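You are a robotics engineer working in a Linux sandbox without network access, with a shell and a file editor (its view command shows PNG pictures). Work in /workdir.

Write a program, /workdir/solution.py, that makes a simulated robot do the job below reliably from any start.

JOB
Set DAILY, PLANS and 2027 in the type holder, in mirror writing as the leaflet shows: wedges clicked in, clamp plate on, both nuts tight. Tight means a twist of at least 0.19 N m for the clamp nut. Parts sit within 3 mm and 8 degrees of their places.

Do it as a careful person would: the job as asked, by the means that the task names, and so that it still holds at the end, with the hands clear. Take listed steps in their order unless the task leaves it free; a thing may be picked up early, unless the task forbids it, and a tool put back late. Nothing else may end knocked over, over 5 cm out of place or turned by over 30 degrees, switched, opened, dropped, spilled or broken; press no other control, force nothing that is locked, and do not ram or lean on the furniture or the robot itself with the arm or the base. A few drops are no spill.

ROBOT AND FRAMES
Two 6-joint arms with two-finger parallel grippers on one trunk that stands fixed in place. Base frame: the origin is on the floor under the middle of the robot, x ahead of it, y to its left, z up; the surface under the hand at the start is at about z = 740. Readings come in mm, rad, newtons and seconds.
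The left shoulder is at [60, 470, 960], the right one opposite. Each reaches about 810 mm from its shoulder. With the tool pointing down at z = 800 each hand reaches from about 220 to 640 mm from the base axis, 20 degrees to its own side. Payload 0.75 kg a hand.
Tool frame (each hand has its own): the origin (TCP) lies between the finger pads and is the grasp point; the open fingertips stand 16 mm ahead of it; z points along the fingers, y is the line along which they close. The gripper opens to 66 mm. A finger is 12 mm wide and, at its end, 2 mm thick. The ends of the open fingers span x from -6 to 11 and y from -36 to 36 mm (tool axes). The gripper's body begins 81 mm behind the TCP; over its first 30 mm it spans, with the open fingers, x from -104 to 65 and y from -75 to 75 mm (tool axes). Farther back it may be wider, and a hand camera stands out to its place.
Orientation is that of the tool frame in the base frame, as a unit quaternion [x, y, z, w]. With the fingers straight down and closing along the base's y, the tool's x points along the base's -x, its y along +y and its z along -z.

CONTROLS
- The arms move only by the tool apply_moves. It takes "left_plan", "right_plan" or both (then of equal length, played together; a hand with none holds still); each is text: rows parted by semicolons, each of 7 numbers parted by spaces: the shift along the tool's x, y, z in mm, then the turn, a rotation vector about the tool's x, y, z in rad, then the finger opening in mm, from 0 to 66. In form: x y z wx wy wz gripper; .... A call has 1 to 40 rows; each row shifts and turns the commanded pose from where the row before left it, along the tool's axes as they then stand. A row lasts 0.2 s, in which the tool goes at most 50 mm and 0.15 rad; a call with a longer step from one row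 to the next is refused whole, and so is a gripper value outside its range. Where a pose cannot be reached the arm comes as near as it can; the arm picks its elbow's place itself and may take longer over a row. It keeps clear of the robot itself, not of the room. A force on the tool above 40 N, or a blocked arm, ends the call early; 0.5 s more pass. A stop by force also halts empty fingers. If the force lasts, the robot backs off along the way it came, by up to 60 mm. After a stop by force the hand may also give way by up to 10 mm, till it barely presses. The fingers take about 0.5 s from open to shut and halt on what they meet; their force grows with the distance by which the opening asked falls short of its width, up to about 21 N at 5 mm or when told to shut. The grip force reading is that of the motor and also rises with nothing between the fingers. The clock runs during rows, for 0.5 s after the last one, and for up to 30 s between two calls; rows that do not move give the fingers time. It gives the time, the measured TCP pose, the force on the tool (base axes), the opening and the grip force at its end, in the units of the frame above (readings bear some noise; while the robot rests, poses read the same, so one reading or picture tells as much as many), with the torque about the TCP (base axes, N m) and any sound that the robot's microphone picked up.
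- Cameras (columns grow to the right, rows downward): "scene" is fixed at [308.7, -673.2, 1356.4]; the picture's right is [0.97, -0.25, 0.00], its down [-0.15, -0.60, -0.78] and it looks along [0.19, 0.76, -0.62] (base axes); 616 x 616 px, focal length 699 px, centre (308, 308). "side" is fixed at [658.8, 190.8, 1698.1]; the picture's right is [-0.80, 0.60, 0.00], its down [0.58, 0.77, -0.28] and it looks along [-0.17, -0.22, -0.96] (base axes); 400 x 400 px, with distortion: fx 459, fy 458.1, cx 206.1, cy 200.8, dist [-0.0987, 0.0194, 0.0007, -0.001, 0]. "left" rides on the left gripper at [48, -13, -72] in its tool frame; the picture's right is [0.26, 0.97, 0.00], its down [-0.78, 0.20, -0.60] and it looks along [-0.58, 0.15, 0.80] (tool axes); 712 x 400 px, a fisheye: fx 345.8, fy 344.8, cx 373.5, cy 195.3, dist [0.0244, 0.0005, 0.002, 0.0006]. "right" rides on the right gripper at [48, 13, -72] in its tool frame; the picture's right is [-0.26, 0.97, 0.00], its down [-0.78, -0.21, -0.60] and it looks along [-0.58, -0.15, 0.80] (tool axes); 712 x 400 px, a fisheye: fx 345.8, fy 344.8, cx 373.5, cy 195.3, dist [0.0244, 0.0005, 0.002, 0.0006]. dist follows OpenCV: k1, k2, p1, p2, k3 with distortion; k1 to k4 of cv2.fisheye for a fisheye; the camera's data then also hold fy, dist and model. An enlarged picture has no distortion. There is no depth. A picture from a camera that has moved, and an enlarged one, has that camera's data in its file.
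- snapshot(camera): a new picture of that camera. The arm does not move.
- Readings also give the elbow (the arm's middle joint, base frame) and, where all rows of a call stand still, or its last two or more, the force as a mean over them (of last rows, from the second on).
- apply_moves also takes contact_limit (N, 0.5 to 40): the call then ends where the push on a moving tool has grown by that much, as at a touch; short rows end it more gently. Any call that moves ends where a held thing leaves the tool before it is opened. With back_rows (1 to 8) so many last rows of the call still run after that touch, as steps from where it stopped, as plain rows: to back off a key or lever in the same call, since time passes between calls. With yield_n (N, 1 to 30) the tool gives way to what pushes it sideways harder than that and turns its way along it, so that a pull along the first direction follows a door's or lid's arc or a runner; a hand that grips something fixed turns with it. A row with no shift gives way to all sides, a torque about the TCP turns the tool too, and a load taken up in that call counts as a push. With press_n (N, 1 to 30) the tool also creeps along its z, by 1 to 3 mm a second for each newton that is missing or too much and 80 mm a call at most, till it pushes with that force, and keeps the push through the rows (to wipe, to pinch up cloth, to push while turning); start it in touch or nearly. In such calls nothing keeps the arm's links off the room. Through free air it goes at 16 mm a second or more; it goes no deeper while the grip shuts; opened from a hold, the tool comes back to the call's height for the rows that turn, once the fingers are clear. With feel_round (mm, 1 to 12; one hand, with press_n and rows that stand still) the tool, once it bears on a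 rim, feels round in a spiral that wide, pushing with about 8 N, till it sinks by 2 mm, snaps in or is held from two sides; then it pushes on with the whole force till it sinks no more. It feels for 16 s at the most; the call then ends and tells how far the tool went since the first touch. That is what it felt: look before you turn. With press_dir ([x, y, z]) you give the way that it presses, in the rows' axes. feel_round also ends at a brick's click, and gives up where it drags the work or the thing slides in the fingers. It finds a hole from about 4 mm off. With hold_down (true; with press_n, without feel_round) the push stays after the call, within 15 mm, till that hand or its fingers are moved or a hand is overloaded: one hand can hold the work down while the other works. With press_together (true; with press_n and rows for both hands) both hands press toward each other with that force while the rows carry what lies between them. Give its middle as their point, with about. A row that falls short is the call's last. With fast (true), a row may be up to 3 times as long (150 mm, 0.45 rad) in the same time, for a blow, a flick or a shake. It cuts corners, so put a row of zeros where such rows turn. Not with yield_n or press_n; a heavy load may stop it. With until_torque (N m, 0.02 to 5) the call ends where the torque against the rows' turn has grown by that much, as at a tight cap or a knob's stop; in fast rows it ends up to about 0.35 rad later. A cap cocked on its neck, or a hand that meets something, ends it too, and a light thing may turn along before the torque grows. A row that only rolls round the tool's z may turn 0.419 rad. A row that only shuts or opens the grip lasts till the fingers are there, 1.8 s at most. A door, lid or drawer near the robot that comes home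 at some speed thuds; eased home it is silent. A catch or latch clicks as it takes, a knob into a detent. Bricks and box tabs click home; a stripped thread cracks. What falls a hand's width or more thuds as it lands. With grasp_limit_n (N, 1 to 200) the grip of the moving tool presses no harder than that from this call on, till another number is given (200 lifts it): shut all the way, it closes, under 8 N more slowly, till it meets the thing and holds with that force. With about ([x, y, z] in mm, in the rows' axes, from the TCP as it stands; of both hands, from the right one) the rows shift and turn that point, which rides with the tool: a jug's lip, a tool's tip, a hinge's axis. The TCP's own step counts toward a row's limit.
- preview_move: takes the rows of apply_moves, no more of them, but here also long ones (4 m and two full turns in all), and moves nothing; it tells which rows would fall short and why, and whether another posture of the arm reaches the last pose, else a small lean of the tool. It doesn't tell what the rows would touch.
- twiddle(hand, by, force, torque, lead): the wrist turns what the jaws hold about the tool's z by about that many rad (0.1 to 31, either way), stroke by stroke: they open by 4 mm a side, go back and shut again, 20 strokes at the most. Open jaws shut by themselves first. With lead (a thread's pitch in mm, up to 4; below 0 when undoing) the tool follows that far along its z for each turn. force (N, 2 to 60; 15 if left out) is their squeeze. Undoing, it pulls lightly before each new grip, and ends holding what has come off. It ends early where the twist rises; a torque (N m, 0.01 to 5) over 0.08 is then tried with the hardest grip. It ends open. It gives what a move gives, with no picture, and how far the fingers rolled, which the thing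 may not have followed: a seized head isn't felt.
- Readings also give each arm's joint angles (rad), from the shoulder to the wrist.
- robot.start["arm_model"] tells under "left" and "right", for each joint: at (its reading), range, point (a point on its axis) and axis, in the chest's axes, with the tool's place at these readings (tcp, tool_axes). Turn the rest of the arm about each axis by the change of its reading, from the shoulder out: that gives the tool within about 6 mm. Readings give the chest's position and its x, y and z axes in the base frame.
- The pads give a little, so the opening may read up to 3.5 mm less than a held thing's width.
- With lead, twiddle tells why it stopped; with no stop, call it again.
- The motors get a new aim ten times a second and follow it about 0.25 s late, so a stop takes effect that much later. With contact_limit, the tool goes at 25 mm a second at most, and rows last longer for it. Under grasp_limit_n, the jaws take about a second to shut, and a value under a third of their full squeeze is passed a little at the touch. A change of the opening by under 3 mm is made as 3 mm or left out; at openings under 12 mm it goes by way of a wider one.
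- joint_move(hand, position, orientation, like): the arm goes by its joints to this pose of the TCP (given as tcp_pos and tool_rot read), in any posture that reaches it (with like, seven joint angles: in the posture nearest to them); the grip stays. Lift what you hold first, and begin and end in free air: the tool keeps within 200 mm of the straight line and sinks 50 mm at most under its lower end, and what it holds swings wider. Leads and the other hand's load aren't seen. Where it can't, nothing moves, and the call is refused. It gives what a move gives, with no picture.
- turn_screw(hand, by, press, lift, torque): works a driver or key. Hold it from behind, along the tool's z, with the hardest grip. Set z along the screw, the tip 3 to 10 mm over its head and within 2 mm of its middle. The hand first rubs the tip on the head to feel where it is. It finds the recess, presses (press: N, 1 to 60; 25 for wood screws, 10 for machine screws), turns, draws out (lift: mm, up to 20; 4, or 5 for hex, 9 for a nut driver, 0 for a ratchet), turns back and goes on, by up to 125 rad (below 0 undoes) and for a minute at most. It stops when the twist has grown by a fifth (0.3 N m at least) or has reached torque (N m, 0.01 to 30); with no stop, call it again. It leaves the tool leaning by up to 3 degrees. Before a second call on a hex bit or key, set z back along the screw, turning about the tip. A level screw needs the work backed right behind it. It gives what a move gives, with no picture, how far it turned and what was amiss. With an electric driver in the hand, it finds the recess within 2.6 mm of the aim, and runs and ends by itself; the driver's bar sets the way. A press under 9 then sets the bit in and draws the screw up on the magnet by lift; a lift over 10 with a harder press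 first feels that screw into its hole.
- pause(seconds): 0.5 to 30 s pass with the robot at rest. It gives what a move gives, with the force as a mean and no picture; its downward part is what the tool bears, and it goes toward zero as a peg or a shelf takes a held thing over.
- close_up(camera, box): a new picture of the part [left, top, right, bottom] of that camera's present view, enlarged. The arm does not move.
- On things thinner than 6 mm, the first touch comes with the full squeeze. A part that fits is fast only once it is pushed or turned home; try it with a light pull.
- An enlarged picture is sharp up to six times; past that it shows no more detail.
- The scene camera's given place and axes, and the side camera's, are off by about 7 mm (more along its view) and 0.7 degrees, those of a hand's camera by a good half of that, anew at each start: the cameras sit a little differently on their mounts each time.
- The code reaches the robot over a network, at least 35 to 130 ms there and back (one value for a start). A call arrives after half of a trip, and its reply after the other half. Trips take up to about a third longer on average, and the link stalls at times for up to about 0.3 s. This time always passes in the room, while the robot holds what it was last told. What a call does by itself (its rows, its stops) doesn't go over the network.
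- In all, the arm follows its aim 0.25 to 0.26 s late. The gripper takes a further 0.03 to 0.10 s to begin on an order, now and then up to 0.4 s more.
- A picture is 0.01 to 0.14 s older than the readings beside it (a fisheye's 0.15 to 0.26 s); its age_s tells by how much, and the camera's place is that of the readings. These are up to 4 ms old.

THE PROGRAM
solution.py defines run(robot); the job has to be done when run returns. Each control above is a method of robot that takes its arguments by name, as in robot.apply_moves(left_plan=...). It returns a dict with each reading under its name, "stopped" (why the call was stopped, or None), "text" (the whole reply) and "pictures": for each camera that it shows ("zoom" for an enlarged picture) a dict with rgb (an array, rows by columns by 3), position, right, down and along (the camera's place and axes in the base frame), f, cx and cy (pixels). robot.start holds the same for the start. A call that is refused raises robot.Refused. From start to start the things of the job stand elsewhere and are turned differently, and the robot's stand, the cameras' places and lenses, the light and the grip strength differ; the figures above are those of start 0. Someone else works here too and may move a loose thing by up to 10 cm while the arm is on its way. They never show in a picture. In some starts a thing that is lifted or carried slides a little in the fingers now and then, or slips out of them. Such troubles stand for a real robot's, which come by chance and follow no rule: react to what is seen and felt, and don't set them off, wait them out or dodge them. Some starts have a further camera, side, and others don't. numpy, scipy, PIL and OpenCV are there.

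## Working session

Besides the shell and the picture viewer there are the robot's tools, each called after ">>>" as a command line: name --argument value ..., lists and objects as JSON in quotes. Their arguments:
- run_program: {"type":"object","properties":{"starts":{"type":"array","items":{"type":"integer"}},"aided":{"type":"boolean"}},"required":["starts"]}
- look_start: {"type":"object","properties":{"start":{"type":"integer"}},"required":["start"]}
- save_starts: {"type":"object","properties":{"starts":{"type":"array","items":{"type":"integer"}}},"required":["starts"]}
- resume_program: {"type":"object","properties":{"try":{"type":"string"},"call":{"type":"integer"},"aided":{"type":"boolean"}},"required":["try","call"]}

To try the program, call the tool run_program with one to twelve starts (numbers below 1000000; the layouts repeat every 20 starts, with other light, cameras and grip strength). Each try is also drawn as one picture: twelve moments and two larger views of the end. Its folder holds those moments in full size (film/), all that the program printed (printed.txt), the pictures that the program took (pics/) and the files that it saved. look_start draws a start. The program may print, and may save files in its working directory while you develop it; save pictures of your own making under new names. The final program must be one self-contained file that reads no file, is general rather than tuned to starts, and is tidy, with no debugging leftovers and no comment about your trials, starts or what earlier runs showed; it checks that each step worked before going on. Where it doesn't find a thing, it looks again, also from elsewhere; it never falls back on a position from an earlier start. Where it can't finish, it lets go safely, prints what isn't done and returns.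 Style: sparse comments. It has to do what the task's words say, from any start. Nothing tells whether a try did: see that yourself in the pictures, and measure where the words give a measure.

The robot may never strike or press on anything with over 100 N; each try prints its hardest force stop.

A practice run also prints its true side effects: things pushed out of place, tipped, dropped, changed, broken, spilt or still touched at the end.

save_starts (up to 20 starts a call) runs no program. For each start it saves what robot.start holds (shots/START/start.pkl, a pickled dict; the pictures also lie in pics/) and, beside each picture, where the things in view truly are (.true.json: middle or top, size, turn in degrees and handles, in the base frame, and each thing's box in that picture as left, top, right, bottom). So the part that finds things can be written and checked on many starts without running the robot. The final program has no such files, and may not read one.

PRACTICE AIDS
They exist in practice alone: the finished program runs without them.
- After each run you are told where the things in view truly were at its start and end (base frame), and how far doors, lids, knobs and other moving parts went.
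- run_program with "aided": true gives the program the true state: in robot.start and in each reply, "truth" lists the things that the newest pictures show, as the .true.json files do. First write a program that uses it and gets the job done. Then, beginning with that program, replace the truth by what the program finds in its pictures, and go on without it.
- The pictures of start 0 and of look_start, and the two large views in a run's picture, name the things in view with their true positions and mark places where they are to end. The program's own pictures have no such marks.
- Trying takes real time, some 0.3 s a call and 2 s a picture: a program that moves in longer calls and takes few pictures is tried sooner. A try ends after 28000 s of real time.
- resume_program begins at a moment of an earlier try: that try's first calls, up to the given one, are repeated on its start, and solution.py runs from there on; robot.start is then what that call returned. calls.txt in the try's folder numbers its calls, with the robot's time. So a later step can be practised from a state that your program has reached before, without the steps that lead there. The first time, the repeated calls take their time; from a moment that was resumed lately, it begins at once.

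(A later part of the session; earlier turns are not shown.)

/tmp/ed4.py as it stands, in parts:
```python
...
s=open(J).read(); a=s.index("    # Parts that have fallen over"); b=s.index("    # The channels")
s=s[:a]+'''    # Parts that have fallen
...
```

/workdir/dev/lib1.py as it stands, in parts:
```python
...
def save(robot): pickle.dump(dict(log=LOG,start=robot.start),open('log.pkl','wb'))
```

>>> run_program --starts '[1036,1037,1038,1039,1040,1041,1042,1043,1044,1045,1046,1047]'

```text
start 1036: the program ran to its end; ended at 1585 s after 945 calls; force stops 0; side effects: none; picture: runs/036_start1036/film.png
truly, at the start (base frame, mm): type holder middle [485.0, 0.0, 769.0], turned -90.0 degrees; letter y block middle [440.0, -208.0, 764.0], turned -90.0 degrees; letter l block middle [440.0, 266.0, 764.0], turned -90.0 degrees; letter i block middle [505.0, -324.0, 764.0], turned -90.0 degrees; letter a block middle [505.0, 150.0, 764.0], turned -90.0 degrees; letter d block middle [440.0, -324.0, 764.0], turned -90.0 degrees; letter s block middle [440.0, 150.0, 764.0], turned -90.0 degrees; letter n block middle [505.0, -208.0, 764.0], turned -90.0 degrees; letter a block middle [505.0, 266.0, 764.0], turned -90.0 degrees; letter l block middle [440.0, -150.0, 764.0], turned -90.0 degrees; letter p block middle [440.0, 324.0, 764.0], turned -90.0 degrees; figure seven block middle [505.0, -266.0, 764.0], turned -90.0 degrees; figure two block middle [505.0, 208.0, 764.0], turned -90.0 degrees; figure zero block middle [440.0, -266.0, 764.0], turned -90.0 degrees; figure two block middle [440.0, 208.0, 764.0], turned -90.0 degrees; clamp plate middle [606.0, 220.0, 757.0], turned 0.0 degrees
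truly, at the end (base frame, mm): type holder middle [483.0, 1.0, 769.0], turned -91.0 degrees; letter y block middle [529.0, 70.0, 776.0], turned -91.0 degrees; letter l block middle [483.0, 11.0, 776.0], turned -91.0 degrees; letter i block middle [529.0, 30.0, 776.0], turned -91.0 degrees; letter a block middle [528.0, 10.0, 776.0], turned -91.0 degrees; letter d block middle [528.0, -9.0, 776.0], turned -91.0 degrees; letter s block middle [484.0, 71.0, 776.0], turned -91.0 degrees; letter n block middle [484.0, 51.0, 776.0], turned -91.0 degrees; letter a block middle [483.0, 31.0, 776.0], turned -91.0 degrees; letter l block middle [529.0, 50.0, 776.0], turned -91.0 degrees; letter p block middle [483.0, -9.0, 776.0], turned -91.0 degrees; figure seven block middle [439.0, 69.0, 776.0], turned -91.0 degrees; figure two block middle [438.0, 44.0, 776.0], turned -91.0 degrees; figure zero block middle [439.0, 19.0, 776.0], turned -91.0 degrees; figure two block middle [438.0, -6.0, 776.0], turned -91.0 degrees; clamp plate middle [482.0, -56.0, 785.0], turned -91.0 degrees
Trouble: Y is not where it was
Trouble: stopped in row 14 (right hand): the held thing left the tool; the commanded pose is now the measured one
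Trouble: stopped in row 5 (left hand): the held thing left the tool; the commanded pose is now the measured one
Trouble: stopped in row 14 (right hand): the held thing left the tool; the commanded pose is now the measured one

start 1037: the program ran to its end; ended at 1321 s after 770 calls; force stops 0; side effects: none; picture: runs/036_start1037/film.png
truly, at the start (base frame, mm): type holder middle [473.0, -9.0, 769.0], turned -91.0 degrees; letter y block middle [426.0, -217.0, 764.0], turned -91.0 degrees; letter l block middle [432.0, 257.0, 764.0], turned -91.0 degrees; letter i block middle [489.0, -334.0, 764.0], turned -91.0 degrees; letter a block middle [495.0, 140.0, 764.0], turned -91.0 degrees; letter d block middle [424.0, -333.0, 764.0], turned -91.0 degrees; letter s block middle [430.0, 141.0, 764.0], turned -91.0 degrees; letter n block middle [491.0, -218.0, 764.0], turned -91.0 degrees; letter a block middle [497.0, 256.0, 764.0], turned -91.0 degrees; letter l block middle [426.0, -159.0, 764.0], turned -91.0 degrees; letter p block middle [432.0, 315.0, 764.0], turned -91.0 degrees; figure seven block middle [490.0, -276.0, 764.0], turned -91.0 degrees; figure two block middle [496.0, 198.0, 764.0], turned -91.0 degrees; figure zero block middle [425.0, -275.0, 764.0], turned -91.0 degrees; figure two block middle [431.0, 199.0, 764.0], turned -91.0 degrees; clamp plate middle [597.0, 209.0, 757.0], turned -1.0 degrees
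truly, at the end (base frame, mm): type holder middle [471.0, -9.0, 769.0], turned -91.0 degrees; letter y block middle [518.0, 60.0, 776.0], turned -91.0 degrees; letter l block middle [471.0, 2.0, 776.0], turned -91.0 degrees; letter i block middle [516.0, 20.0, 776.0], turned -91.0 degrees; letter a block middle [516.0, 0.0, 776.0], turned -91.0 degrees; letter d block middle [516.0, -19.0, 776.0], turned -91.0 degrees; letter s block middle [472.0, 61.0, 776.0], turned -91.0 degrees; letter n block middle [472.0, 41.0, 776.0], turned -91.0 degrees; letter a block middle [472.0, 21.0, 776.0], turned -91.0 degrees; letter l block middle [517.0, 40.0, 776.0], turned -91.0 degrees; letter p block middle [471.0, -18.0, 776.0], turned -91.0 degrees; figure seven block middle [428.0, 60.0, 776.0], turned -91.0 degrees; figure two block middle [425.0, -15.0, 776.0], turned -91.0 degrees; figure zero block middle [427.0, 10.0, 776.0], turned -91.0 degrees; figure two block middle [427.0, 35.0, 776.0], turned -91.0 degrees; clamp plate middle [470.0, -65.0, 785.0], turned -91.0 degrees

start 1038: the program ran to its end; ended at 1301 s after 780 calls; force stops 0; side effects: none; picture: runs/036_start1038/film.png
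truly, at the start (base frame, mm): type holder middle [477.0, -13.0, 769.0], turned -92.0 degrees; letter y block middle [425.0, -219.0, 764.0], turned -92.0 degrees; letter l block middle [441.0, 255.0, 764.0], turned -92.0 degrees; letter i block middle [487.0, -337.0, 764.0], turned -92.0 degrees; letter a block middle [502.0, 137.0, 764.0], turned -92.0 degrees; letter d block middle [422.0, -335.0, 764.0], turned -92.0 degrees; letter s block middle [437.0, 139.0, 764.0], turned -92.0 degrees; letter n block middle [490.0, -221.0, 764.0], turned -92.0 degrees; letter a block middle [506.0, 252.0, 764.0], turned -92.0 degrees; letter l block middle [427.0, -161.0, 764.0], turned -92.0 degrees; letter p block middle [443.0, 313.0, 764.0], turned -92.0 degrees; figure seven block middle [489.0, -279.0, 764.0], turned -92.0 degrees; figure two block middle [504.0, 194.0, 764.0], turned -92.0 degrees; figure zero block middle [424.0, -277.0, 764.0], turned -92.0 degrees; figure two block middle [439.0, 197.0, 764.0], turned -92.0 degrees; clamp plate middle [606.0, 203.0, 757.0], turned -2.0 degrees
truly, at the end (base frame, mm): type holder middle [476.0, -12.0, 769.0], turned -92.0 degrees; letter y block middle [524.0, 56.0, 776.0], turned -92.0 degrees; letter l block middle [477.0, -2.0, 776.0], turned -93.0 degrees; letter i block middle [522.0, 17.0, 776.0], turned -92.0 degrees; letter a block middle [521.0, -3.0, 776.0], turned -92.0 degrees; letter d block middle [521.0, -23.0, 776.0], turned -92.0 degrees; letter s block middle [479.0, 58.0, 776.0], turned -93.0 degrees; letter n block middle [478.0, 38.0, 776.0], turned -93.0 degrees; letter a block middle [477.0, 18.0, 776.0], turned -93.0 degrees; letter l block middle [523.0, 36.0, 776.0], turned -92.0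 degrees; letter p block middle [476.0, -21.0, 776.0], turned -93.0 degrees; figure seven block middle [434.0, 58.0, 776.0], turned -92.0 degrees; figure two block middle [433.0, 33.0, 776.0], turned -92.0 degrees; figure zero block middle [432.0, 8.0, 776.0], turned -92.0 degrees; figure two block middle [431.0, -17.0, 776.0], turned -92.0 degrees; clamp plate middle [474.0, -68.0, 785.0], turned -92.0 degrees

start 1039: the program ran to its end; ended at 1386 s after 825 calls; force stops 0; side effects: none; picture: runs/036_start1039/film.png
truly, at the start (base frame, mm): type holder middle [473.0, -2.0, 769.0], turned -90.0 degrees; letter y block middle [429.0, -211.0, 764.0], turned -90.0 degrees; letter l block middle [427.0, 263.0, 764.0], turned -90.0 degrees; letter i block middle [494.0, -326.0, 764.0], turned -90.0 degrees; letter a block middle [492.0, 148.0, 764.0], turned -90.0 degrees; letter d block middle [429.0, -327.0, 764.0], turned -90.0 degrees; letter s block middle [427.0, 147.0, 764.0], turned -90.0 degrees; letter n block middle [494.0, -210.0, 764.0], turned -90.0 degrees; letter a block middle [492.0, 264.0, 764.0], turned -90.0 degrees; letter l block middle [428.0, -153.0, 764.0], turned -90.0 degrees; letter p block middle [426.0, 321.0, 764.0], turned -90.0 degrees; figure seven block middle [494.0, -268.0, 764.0], turned -90.0 degrees; figure two block middle [492.0, 206.0, 764.0], turned -90.0 degrees; figure zero block middle [429.0, -269.0, 764.0], turned -90.0 degrees; figure two block middle [427.0, 205.0, 764.0], turned -90.0 degrees; clamp plate middle [593.0, 218.0, 757.0], turned 0.0 degrees
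truly, at the end (base frame, mm): type holder middle [471.0, -2.0, 769.0], turned -91.0 degrees; letter y block middle [517.0, 67.0, 776.0], turned -91.0 degrees; letter l block middle [471.0, 8.0, 776.0], turned -91.0 degrees; letter i block middle [516.0, 28.0, 776.0], turned -91.0 degrees; letter a block middle [516.0, 8.0, 776.0], turned -91.0 degrees; letter d block middle [516.0, -12.0, 776.0], turned -91.0 degrees; letter s block middle [472.0, 68.0, 776.0], turned -91.0 degrees; letter n block middle [471.0, 48.0, 776.0], turned -91.0 degrees; letter a block middle [471.0, 28.0, 776.0], turned -91.0 degrees; letter l block middle [516.0, 47.0, 776.0], turned -91.0 degrees; letter p block middle [471.0, -12.0, 776.0], turned -91.0 degrees; figure seven block middle [427.0, 66.0, 776.0], turned -91.0 degrees; figure two block middle [426.0, 41.0, 776.0], turned -91.0 degrees; figure zero block middle [426.0, 16.0, 776.0], turned -91.0 degrees; figure two block middle [426.0, -9.0, 776.0], turned -91.0 degrees; clamp plate middle [471.0, -59.0, 785.0], turned -91.0 degrees
Trouble: D is not where it was

start 1040: the program ran to its end; ended at 1341 s after 809 calls; force stops 0; side effects: none; picture: runs/036_start1040/film.png
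truly, at the start (base frame, mm): type holder middle [485.0, 0.0, 769.0], turned -90.0 degrees; letter y block middle [440.0, -208.0, 764.0], turned -90.0 degrees; letter l block middle [440.0, 266.0, 764.0], turned -90.0 degrees; letter i block middle [505.0, -324.0, 764.0], turned -90.0 degrees; letter a block middle [505.0, 150.0, 764.0], turned -90.0 degrees; letter d block middle [440.0, -324.0, 764.0], turned -90.0 degrees; letter s block middle [440.0, 150.0, 764.0], turned -90.0 degrees; letter n block middle [505.0, -208.0, 764.0], turned -90.0 degrees; letter a block middle [505.0, 266.0, 764.0], turned -90.0 degrees; letter l block middle [440.0, -150.0, 764.0], turned -90.0 degrees; letter p block middle [440.0, 324.0, 764.0], turned -90.0 degrees; figure seven block middle [505.0, -266.0, 764.0], turned -90.0 degrees; figure two block middle [505.0, 208.0, 764.0], turned -90.0 degrees; figure zero block middle [440.0, -266.0, 764.0], turned -90.0 degrees; figure two block middle [440.0, 208.0, 764.0], turned -90.0 degrees; clamp plate middle [606.0, 220.0, 757.0], turned 0.0 degrees
truly, at the end (base frame, mm): type holder middle [484.0, 2.0, 769.0], turned -90.0 degrees; letter y block middle [530.0, 72.0, 776.0], turned -90.0 degrees; letter l block middle [484.0, 12.0, 776.0], turned -90.0 degrees; letter i block middle [529.0, 32.0, 776.0], turned -90.0 degrees; letter a block middle [529.0, 12.0, 776.0], turned -90.0 degrees; letter d block middle [529.0, -8.0, 776.0], turned -90.0 degrees; letter s block middle [484.0, 72.0, 776.0], turned -90.0 degrees; letter n block middle [484.0, 52.0, 776.0], turned -90.0 degrees; letter a block middle [484.0, 32.0, 776.0], turned -90.0 degrees; letter l block middle [529.0, 52.0, 776.0], turned -90.0 degrees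; letter p block middle [484.0, -8.0, 776.0], turned -90.0 degrees; figure seven block middle [439.0, 70.0, 776.0], turned -90.0 degrees; figure two block middle [439.0, 45.0, 776.0], turned -90.0 degrees; figure zero block middle [439.0, 20.0, 776.0], turned -90.0 degrees; figure two block middle [439.0, -5.0, 776.0], turned -90.0 degrees; clamp plate middle [483.0, -55.0, 785.0], turned -90.0 degrees
Trouble: L is not where it was
Trouble: stopped in row 6 (left hand): the held thing left the tool; the commanded pose is now the measured one

start 1041: the program ran to its end; ended at 1465 s after 862 calls; force stops 0; side effects: none; picture: runs/036_start1041/film.png
truly, at the start (base frame, mm): type holder middle [485.0, 0.0, 769.0], turned -90.0 degrees; letter y block middle [440.0, -208.0, 764.0], turned -90.0 degrees; letter l block middle [440.0, 266.0, 764.0], turned -90.0 degrees; letter i block middle [505.0, -324.0, 764.0], turned -90.0 degrees; letter a block middle [505.0, 150.0, 764.0], turned -90.0 degrees; letter d block middle [440.0, -324.0, 764.0], turned -90.0 degrees; letter s block middle [440.0, 150.0, 764.0], turned -90.0 degrees; letter n block middle [505.0, -208.0, 764.0], turned -90.0 degrees; letter a block middle [505.0, 266.0, 764.0], turned -90.0 degrees; letter l block middle [440.0, -150.0, 764.0], turned -90.0 degrees; letter p block middle [440.0, 324.0, 764.0], turned -90.0 degrees; figure seven block middle [505.0, -266.0, 764.0], turned -90.0 degrees; figure two block middle [505.0, 208.0, 764.0], turned -90.0 degrees; figure zero block middle [440.0, -266.0, 764.0], turned -90.0 degrees; figure two block middle [440.0, 208.0, 764.0], turned -90.0 degrees; clamp plate middle [606.0, 220.0, 757.0], turned 0.0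 degrees
truly, at the end (base frame, mm): type holder middle [481.0, 0.0, 769.0], turned -92.0 degrees; letter y block middle [529.0, 68.0, 776.0], turned -92.0 degrees; letter l block middle [482.0, 10.0, 776.0], turned -92.0 degrees; letter i block middle [528.0, 29.0, 776.0], turned -92.0 degrees; letter a block middle [527.0, 9.0, 776.0], turned -92.0 degrees; letter d block middle [526.0, -11.0, 776.0], turned -92.0 degrees; letter s block middle [484.0, 70.0, 776.0], turned -92.0 degrees; letter n block middle [483.0, 50.0, 776.0], turned -92.0 degrees; letter a block middle [482.0, 30.0, 776.0], turned -92.0 degrees; letter l block middle [528.0, 49.0, 776.0], turned -92.0 degrees; letter p block middle [481.0, -10.0, 776.0], turned -92.0 degrees; figure seven block middle [439.0, 69.0, 776.0], turned -92.0 degrees; figure two block middle [436.0, -6.0, 776.0], turned -92.0 degrees; figure zero block middle [437.0, 19.0, 776.0], turned -92.0 degrees; figure two block middle [438.0, 44.0, 776.0], turned -92.0 degrees; clamp plate middle [480.0, -56.0, 785.0], turned -92.0 degrees
Trouble: 2 is not where it was

start 1042: the program ran to its end; ended at 1466 s after 877 calls; force stops 0; side effects: none; picture: runs/036_start1042/film.png
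truly, at the start (base frame, mm): type holder middle [477.0, 6.0, 769.0], turned -91.0 degrees; letter y block middle [428.0, -201.0, 764.0], turned -91.0 degrees; letter l block middle [437.0, 273.0, 764.0], turned -91.0 degrees; letter i block middle [491.0, -319.0, 764.0], turned -91.0 degrees; letter a block middle [500.0, 155.0, 764.0], turned -91.0 degrees; letter d block middle [426.0, -317.0, 764.0], turned -91.0 degrees; letter s block middle [435.0, 157.0, 764.0], turned -91.0 degrees; letter n block middle [493.0, -203.0, 764.0], turned -91.0 degrees; letter a block middle [502.0, 271.0, 764.0], turned -91.0 degrees; letter l block middle [429.0, -143.0, 764.0], turned -91.0 degrees; letter p block middle [438.0, 331.0, 764.0], turned -91.0 degrees; figure seven block middle [492.0, -261.0, 764.0], turned -91.0 degrees; figure two block middle [501.0, 213.0, 764.0], turned -91.0 degrees; figure zero block middle [427.0, -259.0, 764.0], turned -91.0 degrees; figure two block middle [436.0, 215.0, 764.0], turned -91.0 degrees; clamp plate middle [602.0, 223.0, 757.0], turned -1.0 degrees
truly, at the end (base frame, mm): type holder middle [475.0, 6.0, 769.0], turned -92.0 degrees; letter y block middle [523.0, 75.0, 776.0], turned -92.0 degrees; letter l block middle [476.0, 16.0, 776.0], turned -91.0 degrees; letter i block middle [521.0, 35.0, 776.0], turned -92.0 degrees; letter a block middle [520.0, 15.0, 776.0], turned -92.0 degrees; letter d block middle [520.0, -5.0, 776.0], turned -92.0 degrees; letter s block middle [478.0, 76.0, 776.0], turned -91.0 degrees; letter n block middle [477.0, 56.0, 776.0], turned -91.0 degrees; letter a block middle [476.0, 36.0, 776.0], turned -91.0 degrees; letter l block middle [522.0, 55.0, 776.0], turned -92.0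 degrees; letter p block middle [475.0, -4.0, 776.0], turned -91.0 degrees; figure seven block middle [432.0, 75.0, 776.0], turned -92.0 degrees; figure two block middle [431.0, 50.0, 776.0], turned -92.0 degrees; figure zero block middle [431.0, 25.0, 776.0], turned -92.0 degrees; figure two block middle [430.0, 0.0, 776.0], turned -92.0 degrees; clamp plate middle [474.0, -50.0, 785.0], turned -92.0 degrees
Trouble: stopped in row 5 (right hand): the held thing left the tool; the commanded pose is now the measured one
Trouble: stopped in row 5 (left hand): the held thing left the tool; the commanded pose is now the measured one

start 1043: the program ran to its end; ended at 1457 s after 880 calls; force stops 0; side effects: none; picture: runs/036_start1043/film.png
truly, at the start (base frame, mm): type holder middle [485.0, 0.0, 769.0], turned -90.0 degrees; letter y block middle [440.0, -208.0, 764.0], turned -90.0 degrees; letter l block middle [440.0, 266.0, 764.0], turned -90.0 degrees; letter i block middle [505.0, -324.0, 764.0], turned -90.0 degrees; letter a block middle [505.0, 150.0, 764.0], turned -90.0 degrees; letter d block middle [440.0, -324.0, 764.0], turned -90.0 degrees; letter s block middle [440.0, 150.0, 764.0], turned -90.0 degrees; letter n block middle [505.0, -208.0, 764.0], turned -90.0 degrees; letter a block middle [505.0, 266.0, 764.0], turned -90.0 degrees; letter l block middle [440.0, -150.0, 764.0], turned -90.0 degrees; letter p block middle [440.0, 324.0, 764.0], turned -90.0 degrees; figure seven block middle [505.0, -266.0, 764.0], turned -90.0 degrees; figure two block middle [505.0, 208.0, 764.0], turned -90.0 degrees; figure zero block middle [440.0, -266.0, 764.0], turned -90.0 degrees; figure two block middle [440.0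, 208.0, 764.0], turned -90.0 degrees; clamp plate middle [606.0, 220.0, 757.0], turned 0.0 degrees
truly, at the end (base frame, mm): type holder middle [482.0, 0.0, 769.0], turned -91.0 degrees; letter y block middle [529.0, 69.0, 776.0], turned -91.0 degrees; letter l block middle [483.0, 10.0, 776.0], turned -91.0 degrees; letter i block middle [528.0, 29.0, 776.0], turned -91.0 degrees; letter a block middle [527.0, 10.0, 776.0], turned -91.0 degrees; letter d block middle [527.0, -10.0, 776.0], turned -91.0 degrees; letter s block middle [484.0, 70.0, 776.0], turned -91.0 degrees; letter n block middle [484.0, 50.0, 776.0], turned -91.0 degrees; letter a block middle [483.0, 30.0, 776.0], turned -91.0 degrees; letter l block middle [528.0, 49.0, 776.0], turned -91.0 degrees; letter p block middle [482.0, -9.0, 776.0], turned -91.0 degrees; figure seven block middle [439.0, 69.0, 776.0], turned -91.0 degrees; figure two block middle [438.0, 44.0, 776.0], turned -91.0 degrees; figure zero block middle [438.0, 19.0, 776.0], turned -91.0 degrees; figure two block middle [437.0, -6.0, 776.0], turned -91.0 degrees; clamp plate middle [481.0, -57.0, 785.0], turned -91.0 degrees
Trouble: stopped in row 11 (right hand): the held thing left the tool; the commanded pose is now the measured one

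start 1044: the program ran to its end; ended at 1340 s after 835 calls; force stops 0; side effects: none; picture: runs/036_start1044/film.png
truly, at the start (base frame, mm): type holder middle [485.0, 0.0, 769.0], turned -90.0 degrees; letter y block middle [440.0, -208.0, 764.0], turned -90.0 degrees; letter l block middle [440.0, 266.0, 764.0], turned -90.0 degrees; letter i block middle [505.0, -324.0, 764.0], turned -90.0 degrees; letter a block middle [505.0, 150.0, 764.0], turned -90.0 degrees; letter d block middle [440.0, -324.0, 764.0], turned -90.0 degrees; letter s block middle [440.0, 150.0, 764.0], turned -90.0 degrees; letter n block middle [505.0, -208.0, 764.0], turned -90.0 degrees; letter a block middle [505.0, 266.0, 764.0], turned -90.0 degrees; letter l block middle [440.0, -150.0, 764.0], turned -90.0 degrees; letter p block middle [440.0, 324.0, 764.0], turned -90.0 degrees; figure seven block middle [505.0, -266.0, 764.0], turned -90.0 degrees; figure two block middle [505.0, 208.0, 764.0], turned -90.0 degrees; figure zero block middle [440.0, -266.0, 764.0], turned -90.0 degrees; figure two block middle [440.0, 208.0, 764.0], turned -90.0 degrees; clamp plate middle [606.0, 220.0, 757.0], turned 0.0 degrees
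truly, at the end (base frame, mm): type holder middle [483.0, 2.0, 769.0], turned -90.0 degrees; letter y block middle [528.0, 71.0, 776.0], turned -90.0 degrees; letter l block middle [483.0, 12.0, 776.0], turned -90.0 degrees; letter i block middle [528.0, 32.0, 776.0], turned -90.0 degrees; letter a block middle [528.0, 12.0, 776.0], turned -90.0 degrees; letter d block middle [528.0, -8.0, 776.0], turned -90.0 degrees; letter s block middle [483.0, 72.0, 776.0], turned -90.0 degrees; letter n block middle [483.0, 52.0, 776.0], turned -90.0 degrees; letter a block middle [483.0, 32.0, 776.0], turned -90.0 degrees; letter l block middle [528.0, 52.0, 776.0], turned -90.0 degrees; letter p block middle [483.0, -8.0, 776.0], turned -90.0 degrees; figure seven block middle [438.0, 70.0, 776.0], turned -90.0 degrees; figure two block middle [438.0, 45.0, 776.0], turned -90.0 degrees; figure zero block middle [438.0, 20.0, 776.0], turned -90.0 degrees; figure two block middle [438.0, -5.0, 776.0], turned -90.0 degrees; clamp plate middle [483.0, -56.0, 785.0], turned -90.0 degrees

start 1045: the program ran to its end; ended at 1333 s after 814 calls; force stops 0; side effects: none; picture: runs/036_start1045/film.png
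truly, at the start (base frame, mm): type holder middle [485.0, 0.0, 769.0], turned -90.0 degrees; letter y block middle [440.0, -208.0, 764.0], turned -90.0 degrees; letter l block middle [440.0, 266.0, 764.0], turned -90.0 degrees; letter i block middle [505.0, -324.0, 764.0], turned -90.0 degrees; letter a block middle [505.0, 150.0, 764.0], turned -90.0 degrees; letter d block middle [440.0, -324.0, 764.0], turned -90.0 degrees; letter s block middle [440.0, 150.0, 764.0], turned -90.0 degrees; letter n block middle [505.0, -208.0, 764.0], turned -90.0 degrees; letter a block middle [505.0, 266.0, 764.0], turned -90.0 degrees; letter l block middle [440.0, -150.0, 764.0], turned -90.0 degrees; letter p block middle [440.0, 324.0, 764.0], turned -90.0 degrees; figure seven block middle [505.0, -266.0, 764.0], turned -90.0 degrees; figure two block middle [505.0, 208.0, 764.0], turned -90.0 degrees; figure zero block middle [440.0, -266.0, 764.0], turned -90.0 degrees; figure two block middle [440.0, 208.0, 764.0], turned -90.0 degrees; clamp plate middle [606.0, 220.0, 757.0], turned 0.0 degrees
truly, at the end (base frame, mm): type holder middle [482.0, 0.0, 769.0], turned -92.0 degrees; letter y block middle [529.0, 69.0, 776.0], turned -92.0 degrees; letter l block middle [482.0, 10.0, 776.0], turned -92.0 degrees; letter i block middle [528.0, 29.0, 776.0], turned -92.0 degrees; letter a block middle [527.0, 9.0, 776.0], turned -92.0 degrees; letter d block middle [527.0, -11.0, 776.0], turned -92.0 degrees; letter s block middle [484.0, 70.0, 776.0], turned -92.0 degrees; letter n block middle [483.0, 50.0, 776.0], turned -92.0 degrees; letter a block middle [482.0, 30.0, 776.0], turned -92.0 degrees; letter l block middle [528.0, 49.0, 776.0], turned -92.0 degrees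; letter p block middle [481.0, -10.0, 776.0], turned -92.0 degrees; figure seven block middle [439.0, 69.0, 776.0], turned -92.0 degrees; figure two block middle [438.0, 44.0, 776.0], turned -92.0 degrees; figure zero block middle [438.0, 19.0, 776.0], turned -92.0 degrees; figure two block middle [436.0, -6.0, 776.0], turned -92.0 degrees; clamp plate middle [479.0, -56.0, 785.0], turned -92.0 degrees

start 1046: the program ran to its end; ended at 1475 s after 867 calls; force stops 0; side effects: none; picture: runs/036_start1046/film.png
truly, at the start (base frame, mm): type holder middle [485.0, 0.0, 769.0], turned -90.0 degrees; letter y block middle [440.0, -208.0, 764.0], turned -90.0 degrees; letter l block middle [440.0, 266.0, 764.0], turned -90.0 degrees; letter i block middle [505.0, -324.0, 764.0], turned -90.0 degrees; letter a block middle [505.0, 150.0, 764.0], turned -90.0 degrees; letter d block middle [440.0, -324.0, 764.0], turned -90.0 degrees; letter s block middle [440.0, 150.0, 764.0], turned -90.0 degrees; letter n block middle [505.0, -208.0, 764.0], turned -90.0 degrees; letter a block middle [505.0, 266.0, 764.0], turned -90.0 degrees; letter l block middle [440.0, -150.0, 764.0], turned -90.0 degrees; letter p block middle [440.0, 324.0, 764.0], turned -90.0 degrees; figure seven block middle [505.0, -266.0, 764.0], turned -90.0 degrees; figure two block middle [505.0, 208.0, 764.0], turned -90.0 degrees; figure zero block middle [440.0, -266.0, 764.0], turned -90.0 degrees; figure two block middle [440.0, 208.0, 764.0], turned -90.0 degrees; clamp plate middle [606.0, 220.0, 757.0], turned 0.0 degrees
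truly, at the end (base frame, mm): type holder middle [483.0, 0.0, 769.0], turned -91.0 degrees; letter y block middle [530.0, 69.0, 776.0], turned -91.0 degrees; letter l block middle [483.0, 11.0, 776.0], turned -91.0 degrees; letter i block middle [529.0, 30.0, 776.0], turned -91.0 degrees; letter a block middle [528.0, 10.0, 776.0], turned -91.0 degrees; letter d block middle [528.0, -10.0, 776.0], turned -91.0 degrees; letter s block middle [485.0, 70.0, 776.0], turned -91.0 degrees; letter n block middle [484.0, 50.0, 776.0], turned -91.0 degrees; letter a block middle [484.0, 30.0, 776.0], turned -91.0 degrees; letter l block middle [529.0, 50.0, 776.0], turned -91.0 degrees; letter p block middle [483.0, -9.0, 776.0], turned -91.0 degrees; figure seven block middle [440.0, 69.0, 776.0], turned -91.0 degrees; figure two block middle [439.0, 44.0, 776.0], turned -91.0 degrees; figure zero block middle [439.0, 19.0, 776.0], turned -91.0 degrees; figure two block middle [438.0, -6.0, 776.0], turned -91.0 degrees; clamp plate middle [481.0, -57.0, 785.0], turned -91.0 degrees

start 1047: the program ran to its end; ended at 1435 s after 851 calls; force stops 0; side effects: none; picture: runs/036_start1047/film.png
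truly, at the start (base frame, mm): type holder middle [485.0, 0.0, 769.0], turned -90.0 degrees; letter y block middle [440.0, -208.0, 764.0], turned -90.0 degrees; letter l block middle [440.0, 266.0, 764.0], turned -90.0 degrees; letter i block middle [505.0, -324.0, 764.0], turned -90.0 degrees; letter a block middle [505.0, 150.0, 764.0], turned -90.0 degrees; letter d block middle [440.0, -324.0, 764.0], turned -90.0 degrees; letter s block middle [440.0, 150.0, 764.0], turned -90.0 degrees; letter n block middle [505.0, -208.0, 764.0], turned -90.0 degrees; letter a block middle [505.0, 266.0, 764.0], turned -90.0 degrees; letter l block middle [440.0, -150.0, 764.0], turned -90.0 degrees; letter p block middle [440.0, 324.0, 764.0], turned -90.0 degrees; figure seven block middle [505.0, -266.0, 764.0], turned -90.0 degrees; figure two block middle [505.0, 208.0, 764.0], turned -90.0 degrees; figure zero block middle [440.0, -266.0, 764.0], turned -90.0 degrees; figure two block middle [440.0, 208.0, 764.0], turned -90.0 degrees; clamp plate middle [606.0, 220.0, 757.0], turned 0.0 degrees
truly, at the end (base frame, mm): type holder middle [483.0, 1.0, 769.0], turned -91.0 degrees; letter y block middle [529.0, 70.0, 776.0], turned -91.0 degrees; letter l block middle [529.0, 51.0, 776.0], turned -91.0 degrees; letter i block middle [528.0, 31.0, 776.0], turned -91.0 degrees; letter a block middle [528.0, 11.0, 776.0], turned -91.0 degrees; letter d block middle [528.0, -9.0, 776.0], turned -91.0 degrees; letter s block middle [484.0, 71.0, 776.0], turned -91.0 degrees; letter n block middle [484.0, 51.0, 776.0], turned -91.0 degrees; letter a block middle [483.0, 31.0, 776.0], turned -91.0 degrees; letter l block middle [483.0, 12.0, 776.0], turned -91.0 degrees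; letter p block middle [483.0, -8.0, 776.0], turned -91.0 degrees; figure seven block middle [439.0, 69.0, 776.0], turned -91.0 degrees; figure two block middle [438.0, 45.0, 776.0], turned -91.0 degrees; figure zero block middle [439.0, 20.0, 776.0], turned -91.0 degrees; figure two block middle [438.0, -5.0, 776.0], turned -91.0 degrees; clamp plate middle [483.0, -55.0, 785.0], turned -91.0 degrees
Trouble: L is not where it was
```

```bash
cd /workdir; ls runs/036_start1036 runs/036_start1036/film; ls runs/036_start1036/pics | tail -4; tail -3 runs/036_start1036/calls.txt; python3 - <<'EOF'
import glob,numpy as np,cv2
from PIL import Image
ims=[]
for d in sorted(glob.glob('runs/036*')):
    f=sorted(glob.glob(d+'/pics/*right*.png'), key=lambda s:int(s.split('/')[-1].split('_')[0]))
    im=np.array(Image.open(f[-1]).convert('RGB'))[:, 130:620]
    im=np.ascontiguousarray(cv2.resize(im,(441,360)))
    cv2.putText(im,d.split('start')[1],(4,18),0,0.6,(255,255,255),2); ims.append(im)
Image.fromarray(np.vstack([np.hstack(ims[k:k+4]) for k in range(0,12,4)])).save('/tmp/m.png')
EOF
```

```text
runs/036_start1036:
calls.txt
film
film.png
pics
printed.txt
solution.py

runs/036_start1036/film:
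00_0s.png
01_52s.png
02_105s.png
03_171s.png
04_246s.png
05_382s.png
06_528s.png
07_763s.png
08_892s.png
09_1107s.png
10_1299s.png
11_1585s.png
976_right.json
976_right.png
989_right.json
989_right.png
943 1580.4 s snapshot
944 1584.0 s apply_moves
945 1584.7 s joint_move
```

View /tmp/m.png

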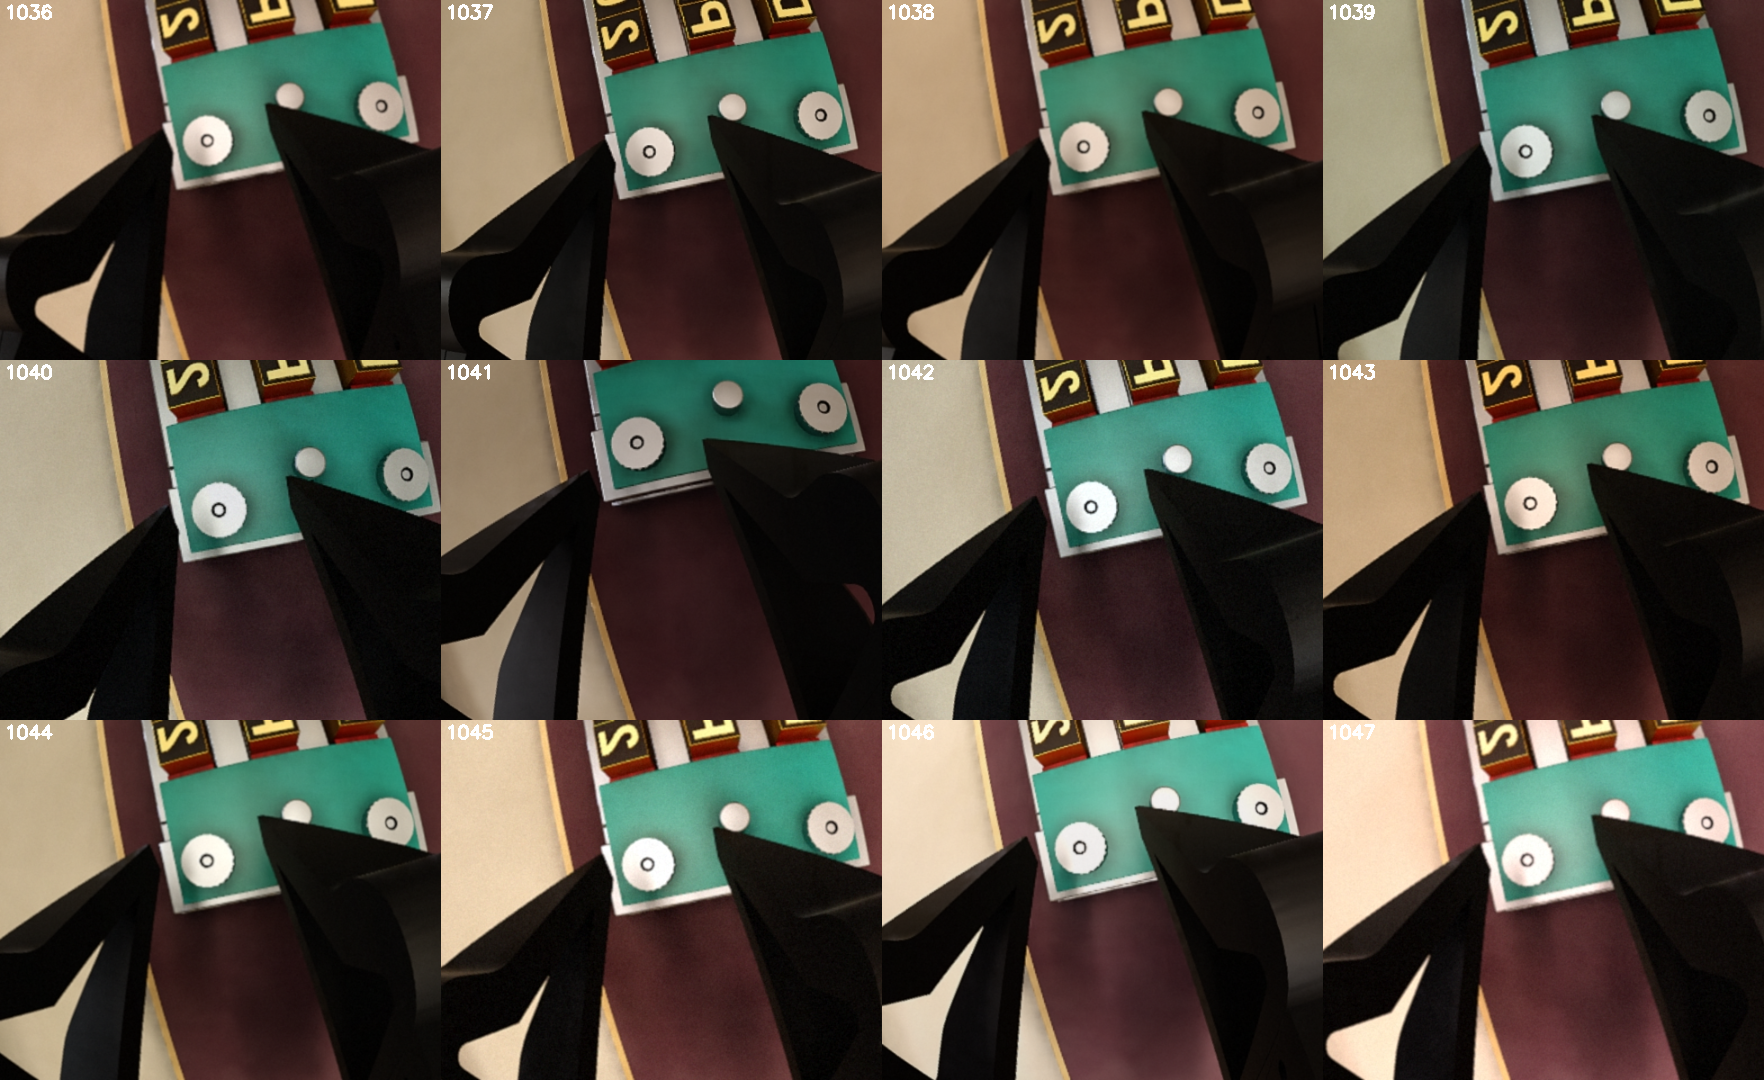

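View /workdir/runs/036_start1036/film.png

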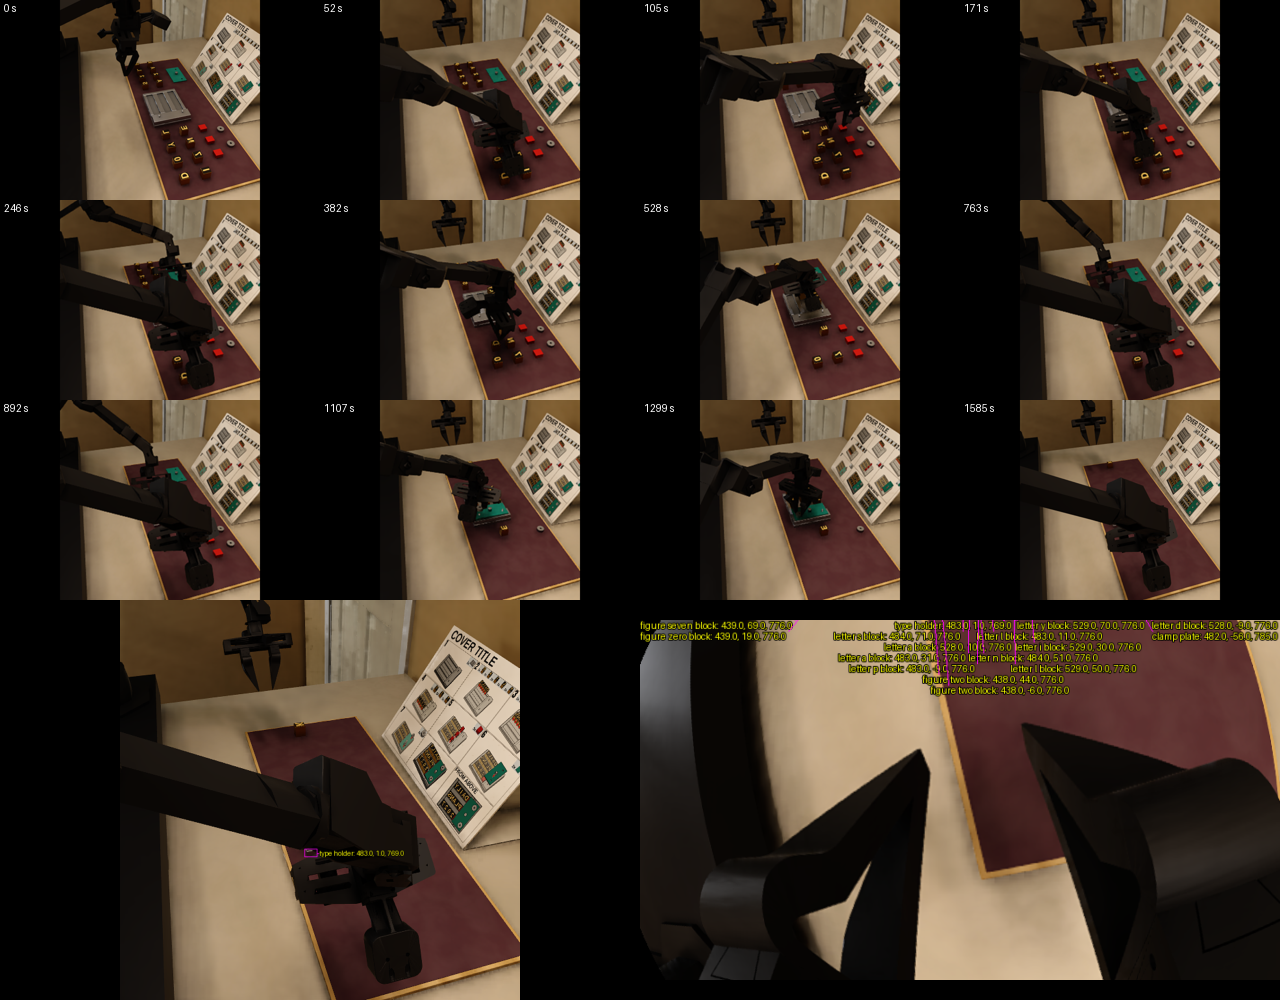

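```bash
cd /workdir && cat dev/e11.py; ls runs | grep 033; for d in runs/033*; do echo $d $(head -c 400 $d/printed.txt | tr '\n' '|'); done | cut -c1-420
```

```text
import random
def let_fall(job, arm, rng, goal, tumble):
    up = arm.line(arm.q, shift(z=TRAVEL_HEIGHT - arm.tool[2, 3]) @ arm.tool, 22)
    over = arm.line(up[-1], shift(z=TRAVEL_HEIGHT - goal[2, 3]) @ goal, 22)
    i = min(int(rng.uniform(0.2, 1.0) * len(over)), len(over) - 1)
    arm.follow(up + over[:i + 1], 1)
    if tumble:
        arm.go(arm.tool @ twist([0, 0, 0, 0, tumble, 0]))
    arm.grip(arm.opening + 8); arm.send([arm.command] * 3)
    say('DROP', arm.part.kind.name, arm.side, apply(arm.tool, FINGERTIPS))
def take(job, name):
    if name == 'nut': return job.fetch(name, lambda p: [(job.right, usual_grasp(p.kind, h, 24)) for h in (58, 40, 75, 20, 95, 0)])
    if name == 'wedge': return job.fetch(name, lambda p: [(job.right, usual_grasp(p.kind, 90, 30))])
    if name == 'plate': return job.fetch(name, lambda p: [(job.left, usual_grasp(p.kind, h, 28)) for h in (47, 35, 60, 20, 75)])
    return job.fetch(name, lambda p: [(a, usual_grasp(p.kind, 90 * a.sign, 33)) for a in ((job.right, job.left) if p.xy[1] < 0 else (job.left, job.right))])
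def drop(job, rng, name, index):
    arm, part, local = take(job, name)
    job.pick(arm, part, local)
    if name == 'nut': return let_fall(job, arm, rng, flat(*STUDS[index], 60) @ inv(arm.held), 0)
    if name == 'plate': return let_fall(job, arm, rng, shift(z=47) @ PLATE_PLACE @ inv(arm.held), 0)
    x = ROWS[index][0]; y = -30 if name == 'wedge' else job.slot(arm, index, part.kind, local) or 0
    goal = shift(x - CHANNEL + 3.5, y, 56) @ twist([0, 0, 0, 0, -0.12, 0]) @ shift(x=12.5) @ inv(arm.held)
    let_fall(job, arm, rng, goal, rng.choice([0, 0, -0.8, -0.9, -0.7]) if name != 'wedge' else rng.choice([0, -0.8]))
def experiment(job):
    seed = int(sum(job.robot.start['left_tcp_pos']) * 10); rng = random.Random(seed)
    job.recover()
    plan = [[('Y', 0), ('L', 0), ('I', 0), ('wedge', 2)], [('7', 2), ('S', 1), ('2', 2), ('wedge', 0)], [('wedge', 1), ('plate', 0), ('nut', 0), ('nut', 1)]][seed % 3]
    for name, index in plan:
        try:
            drop(job, rng, name, index)
        except Failed as e:
            print('Trouble in drop', e)
        for k in range(3):
            try:
                job.recover(); print('RECOVERED', name)
                if name == 'wedge': take(job, name)
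                elif name == 'plate': job.check_plate(job.set_plate())
                elif name == 'nut': job.start_nut(STUDS[index])
                else: job.set_type(index, name)
                break
            except Failed as e:
                print('Trouble', e)
        else:
            print('LOST', name); job.free_hands()
            if name in job.missing(): NEEDED.remove(name)
            if name in ('Y', 'L', '7'): break
    job.park(job.right); job.park(job.left)
033_start2014
033_start2015
033_start2016
033_start2017
033_start2018
033_start2019
033_start2020
033_start2021
033_start2022
033_start2023
033_start2024
033_start2025
035_start1033
runs/033_start2014 RECOVERED wedge|Trouble no grip on stray|Trouble no grip on stray|Trouble no grip on stray|LOST plate|Trouble nut not found|Trouble nut not found|Trouble nut not found|LOST nut|RECOVERED nut|Trouble nut is not in the hand as it was taken|RECOVERED nut|Trouble nut is not in the hand as it was taken|RECOVERED nut|Trouble nut is not in the hand as it was taken|LOST nut|calls 711 real 2984 cpu 222|
runs/033_start2015 RECOVERED 7|RECOVERED S|
runs/033_start2016 Trouble in drop a pose is out of reach|RECOVERED 7|RECOVERED S|RECOVERED 2|Trouble in drop a pose is out of reach|RECOVERED wedge|calls 485 real 2319 cpu 160|
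runs/033_start2017 Trouble in drop a pose is out of reach|RECOVERED Y|Trouble Y is not where it was|RECOVERED Y|RECOVERED L|RECOVERED I|Trouble no grip on stray|Trouble stopped in row 9 (right hand): the force on the tool passed its limit at 40 N (the readings are from after the stop); the commanded pose is now the measured one|Trouble no grip on stray|LOST wedge|ut of reach')|<run_path>.Interrupted: stopped in row
runs/033_start2018 RECOVERED wedge|Trouble plate not found|Trouble plate not found|Trouble plate not found|LOST plate|Trouble in drop nut is not where it was|RECOVERED nut|Trouble nut is not in the hand as it was taken|RECOVERED nut|Trouble nut is not in the hand as it was taken|RECOVERED nut|Trouble nut is not in the hand as it was taken|LOST nut|RECOVERED nut|Trouble nut is not in the hand as it was taken|RECOVERE
runs/033_start2019 Trouble in drop a pose is out of reach|RECOVERED wedge|Trouble in drop plate is not where it was|RECOVERED plate|RECOVERED nut|RECOVERED nut|calls 322 real 1792 cpu 117|
runs/033_start2020 Trouble in drop a pose is out of reach|RECOVERED wedge|Trouble no grip on stray|Trouble no grip on stray|Trouble no grip on stray|LOST plate|RECOVERED nut|Trouble nut is not in the hand as it was taken|RECOVERED nut|Trouble nut is not in the hand as it was taken|RECOVERED nut|Trouble nut is not in the hand as it was taken|LOST nut|RECOVERED nut|Trouble nut is not in the hand as it was taken|RECOVE
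runs/033_start2021
runs/033_start2022 RECOVERED 7|RECOVERED S|RECOVERED 2|RECOVERED wedge|calls 392 real 2069 cpu 133|
runs/033_start2023 RECOVERED 7|
runs/033_start2024 Trouble in drop a pose is out of reach|RECOVERED wedge|Trouble no grip on stray|Trouble no grip on stray|Trouble no grip on stray|LOST plate|RECOVERED nut|Trouble nut is not in the hand as it was taken|RECOVERED nut|Trouble nut is not in the hand as it was taken|RECOVERED nut|Trouble nut is not in the hand as it was taken|LOST nut|RECOVERED nut|Trouble nut is not in the hand as it was taken|RECOVE
runs/033_start2025 Trouble in drop a pose is out of reach|RECOVERED 7|RECOVERED S|RECOVERED 2|RECOVERED wedge|calls 483 real 2315 cpu 151|
```

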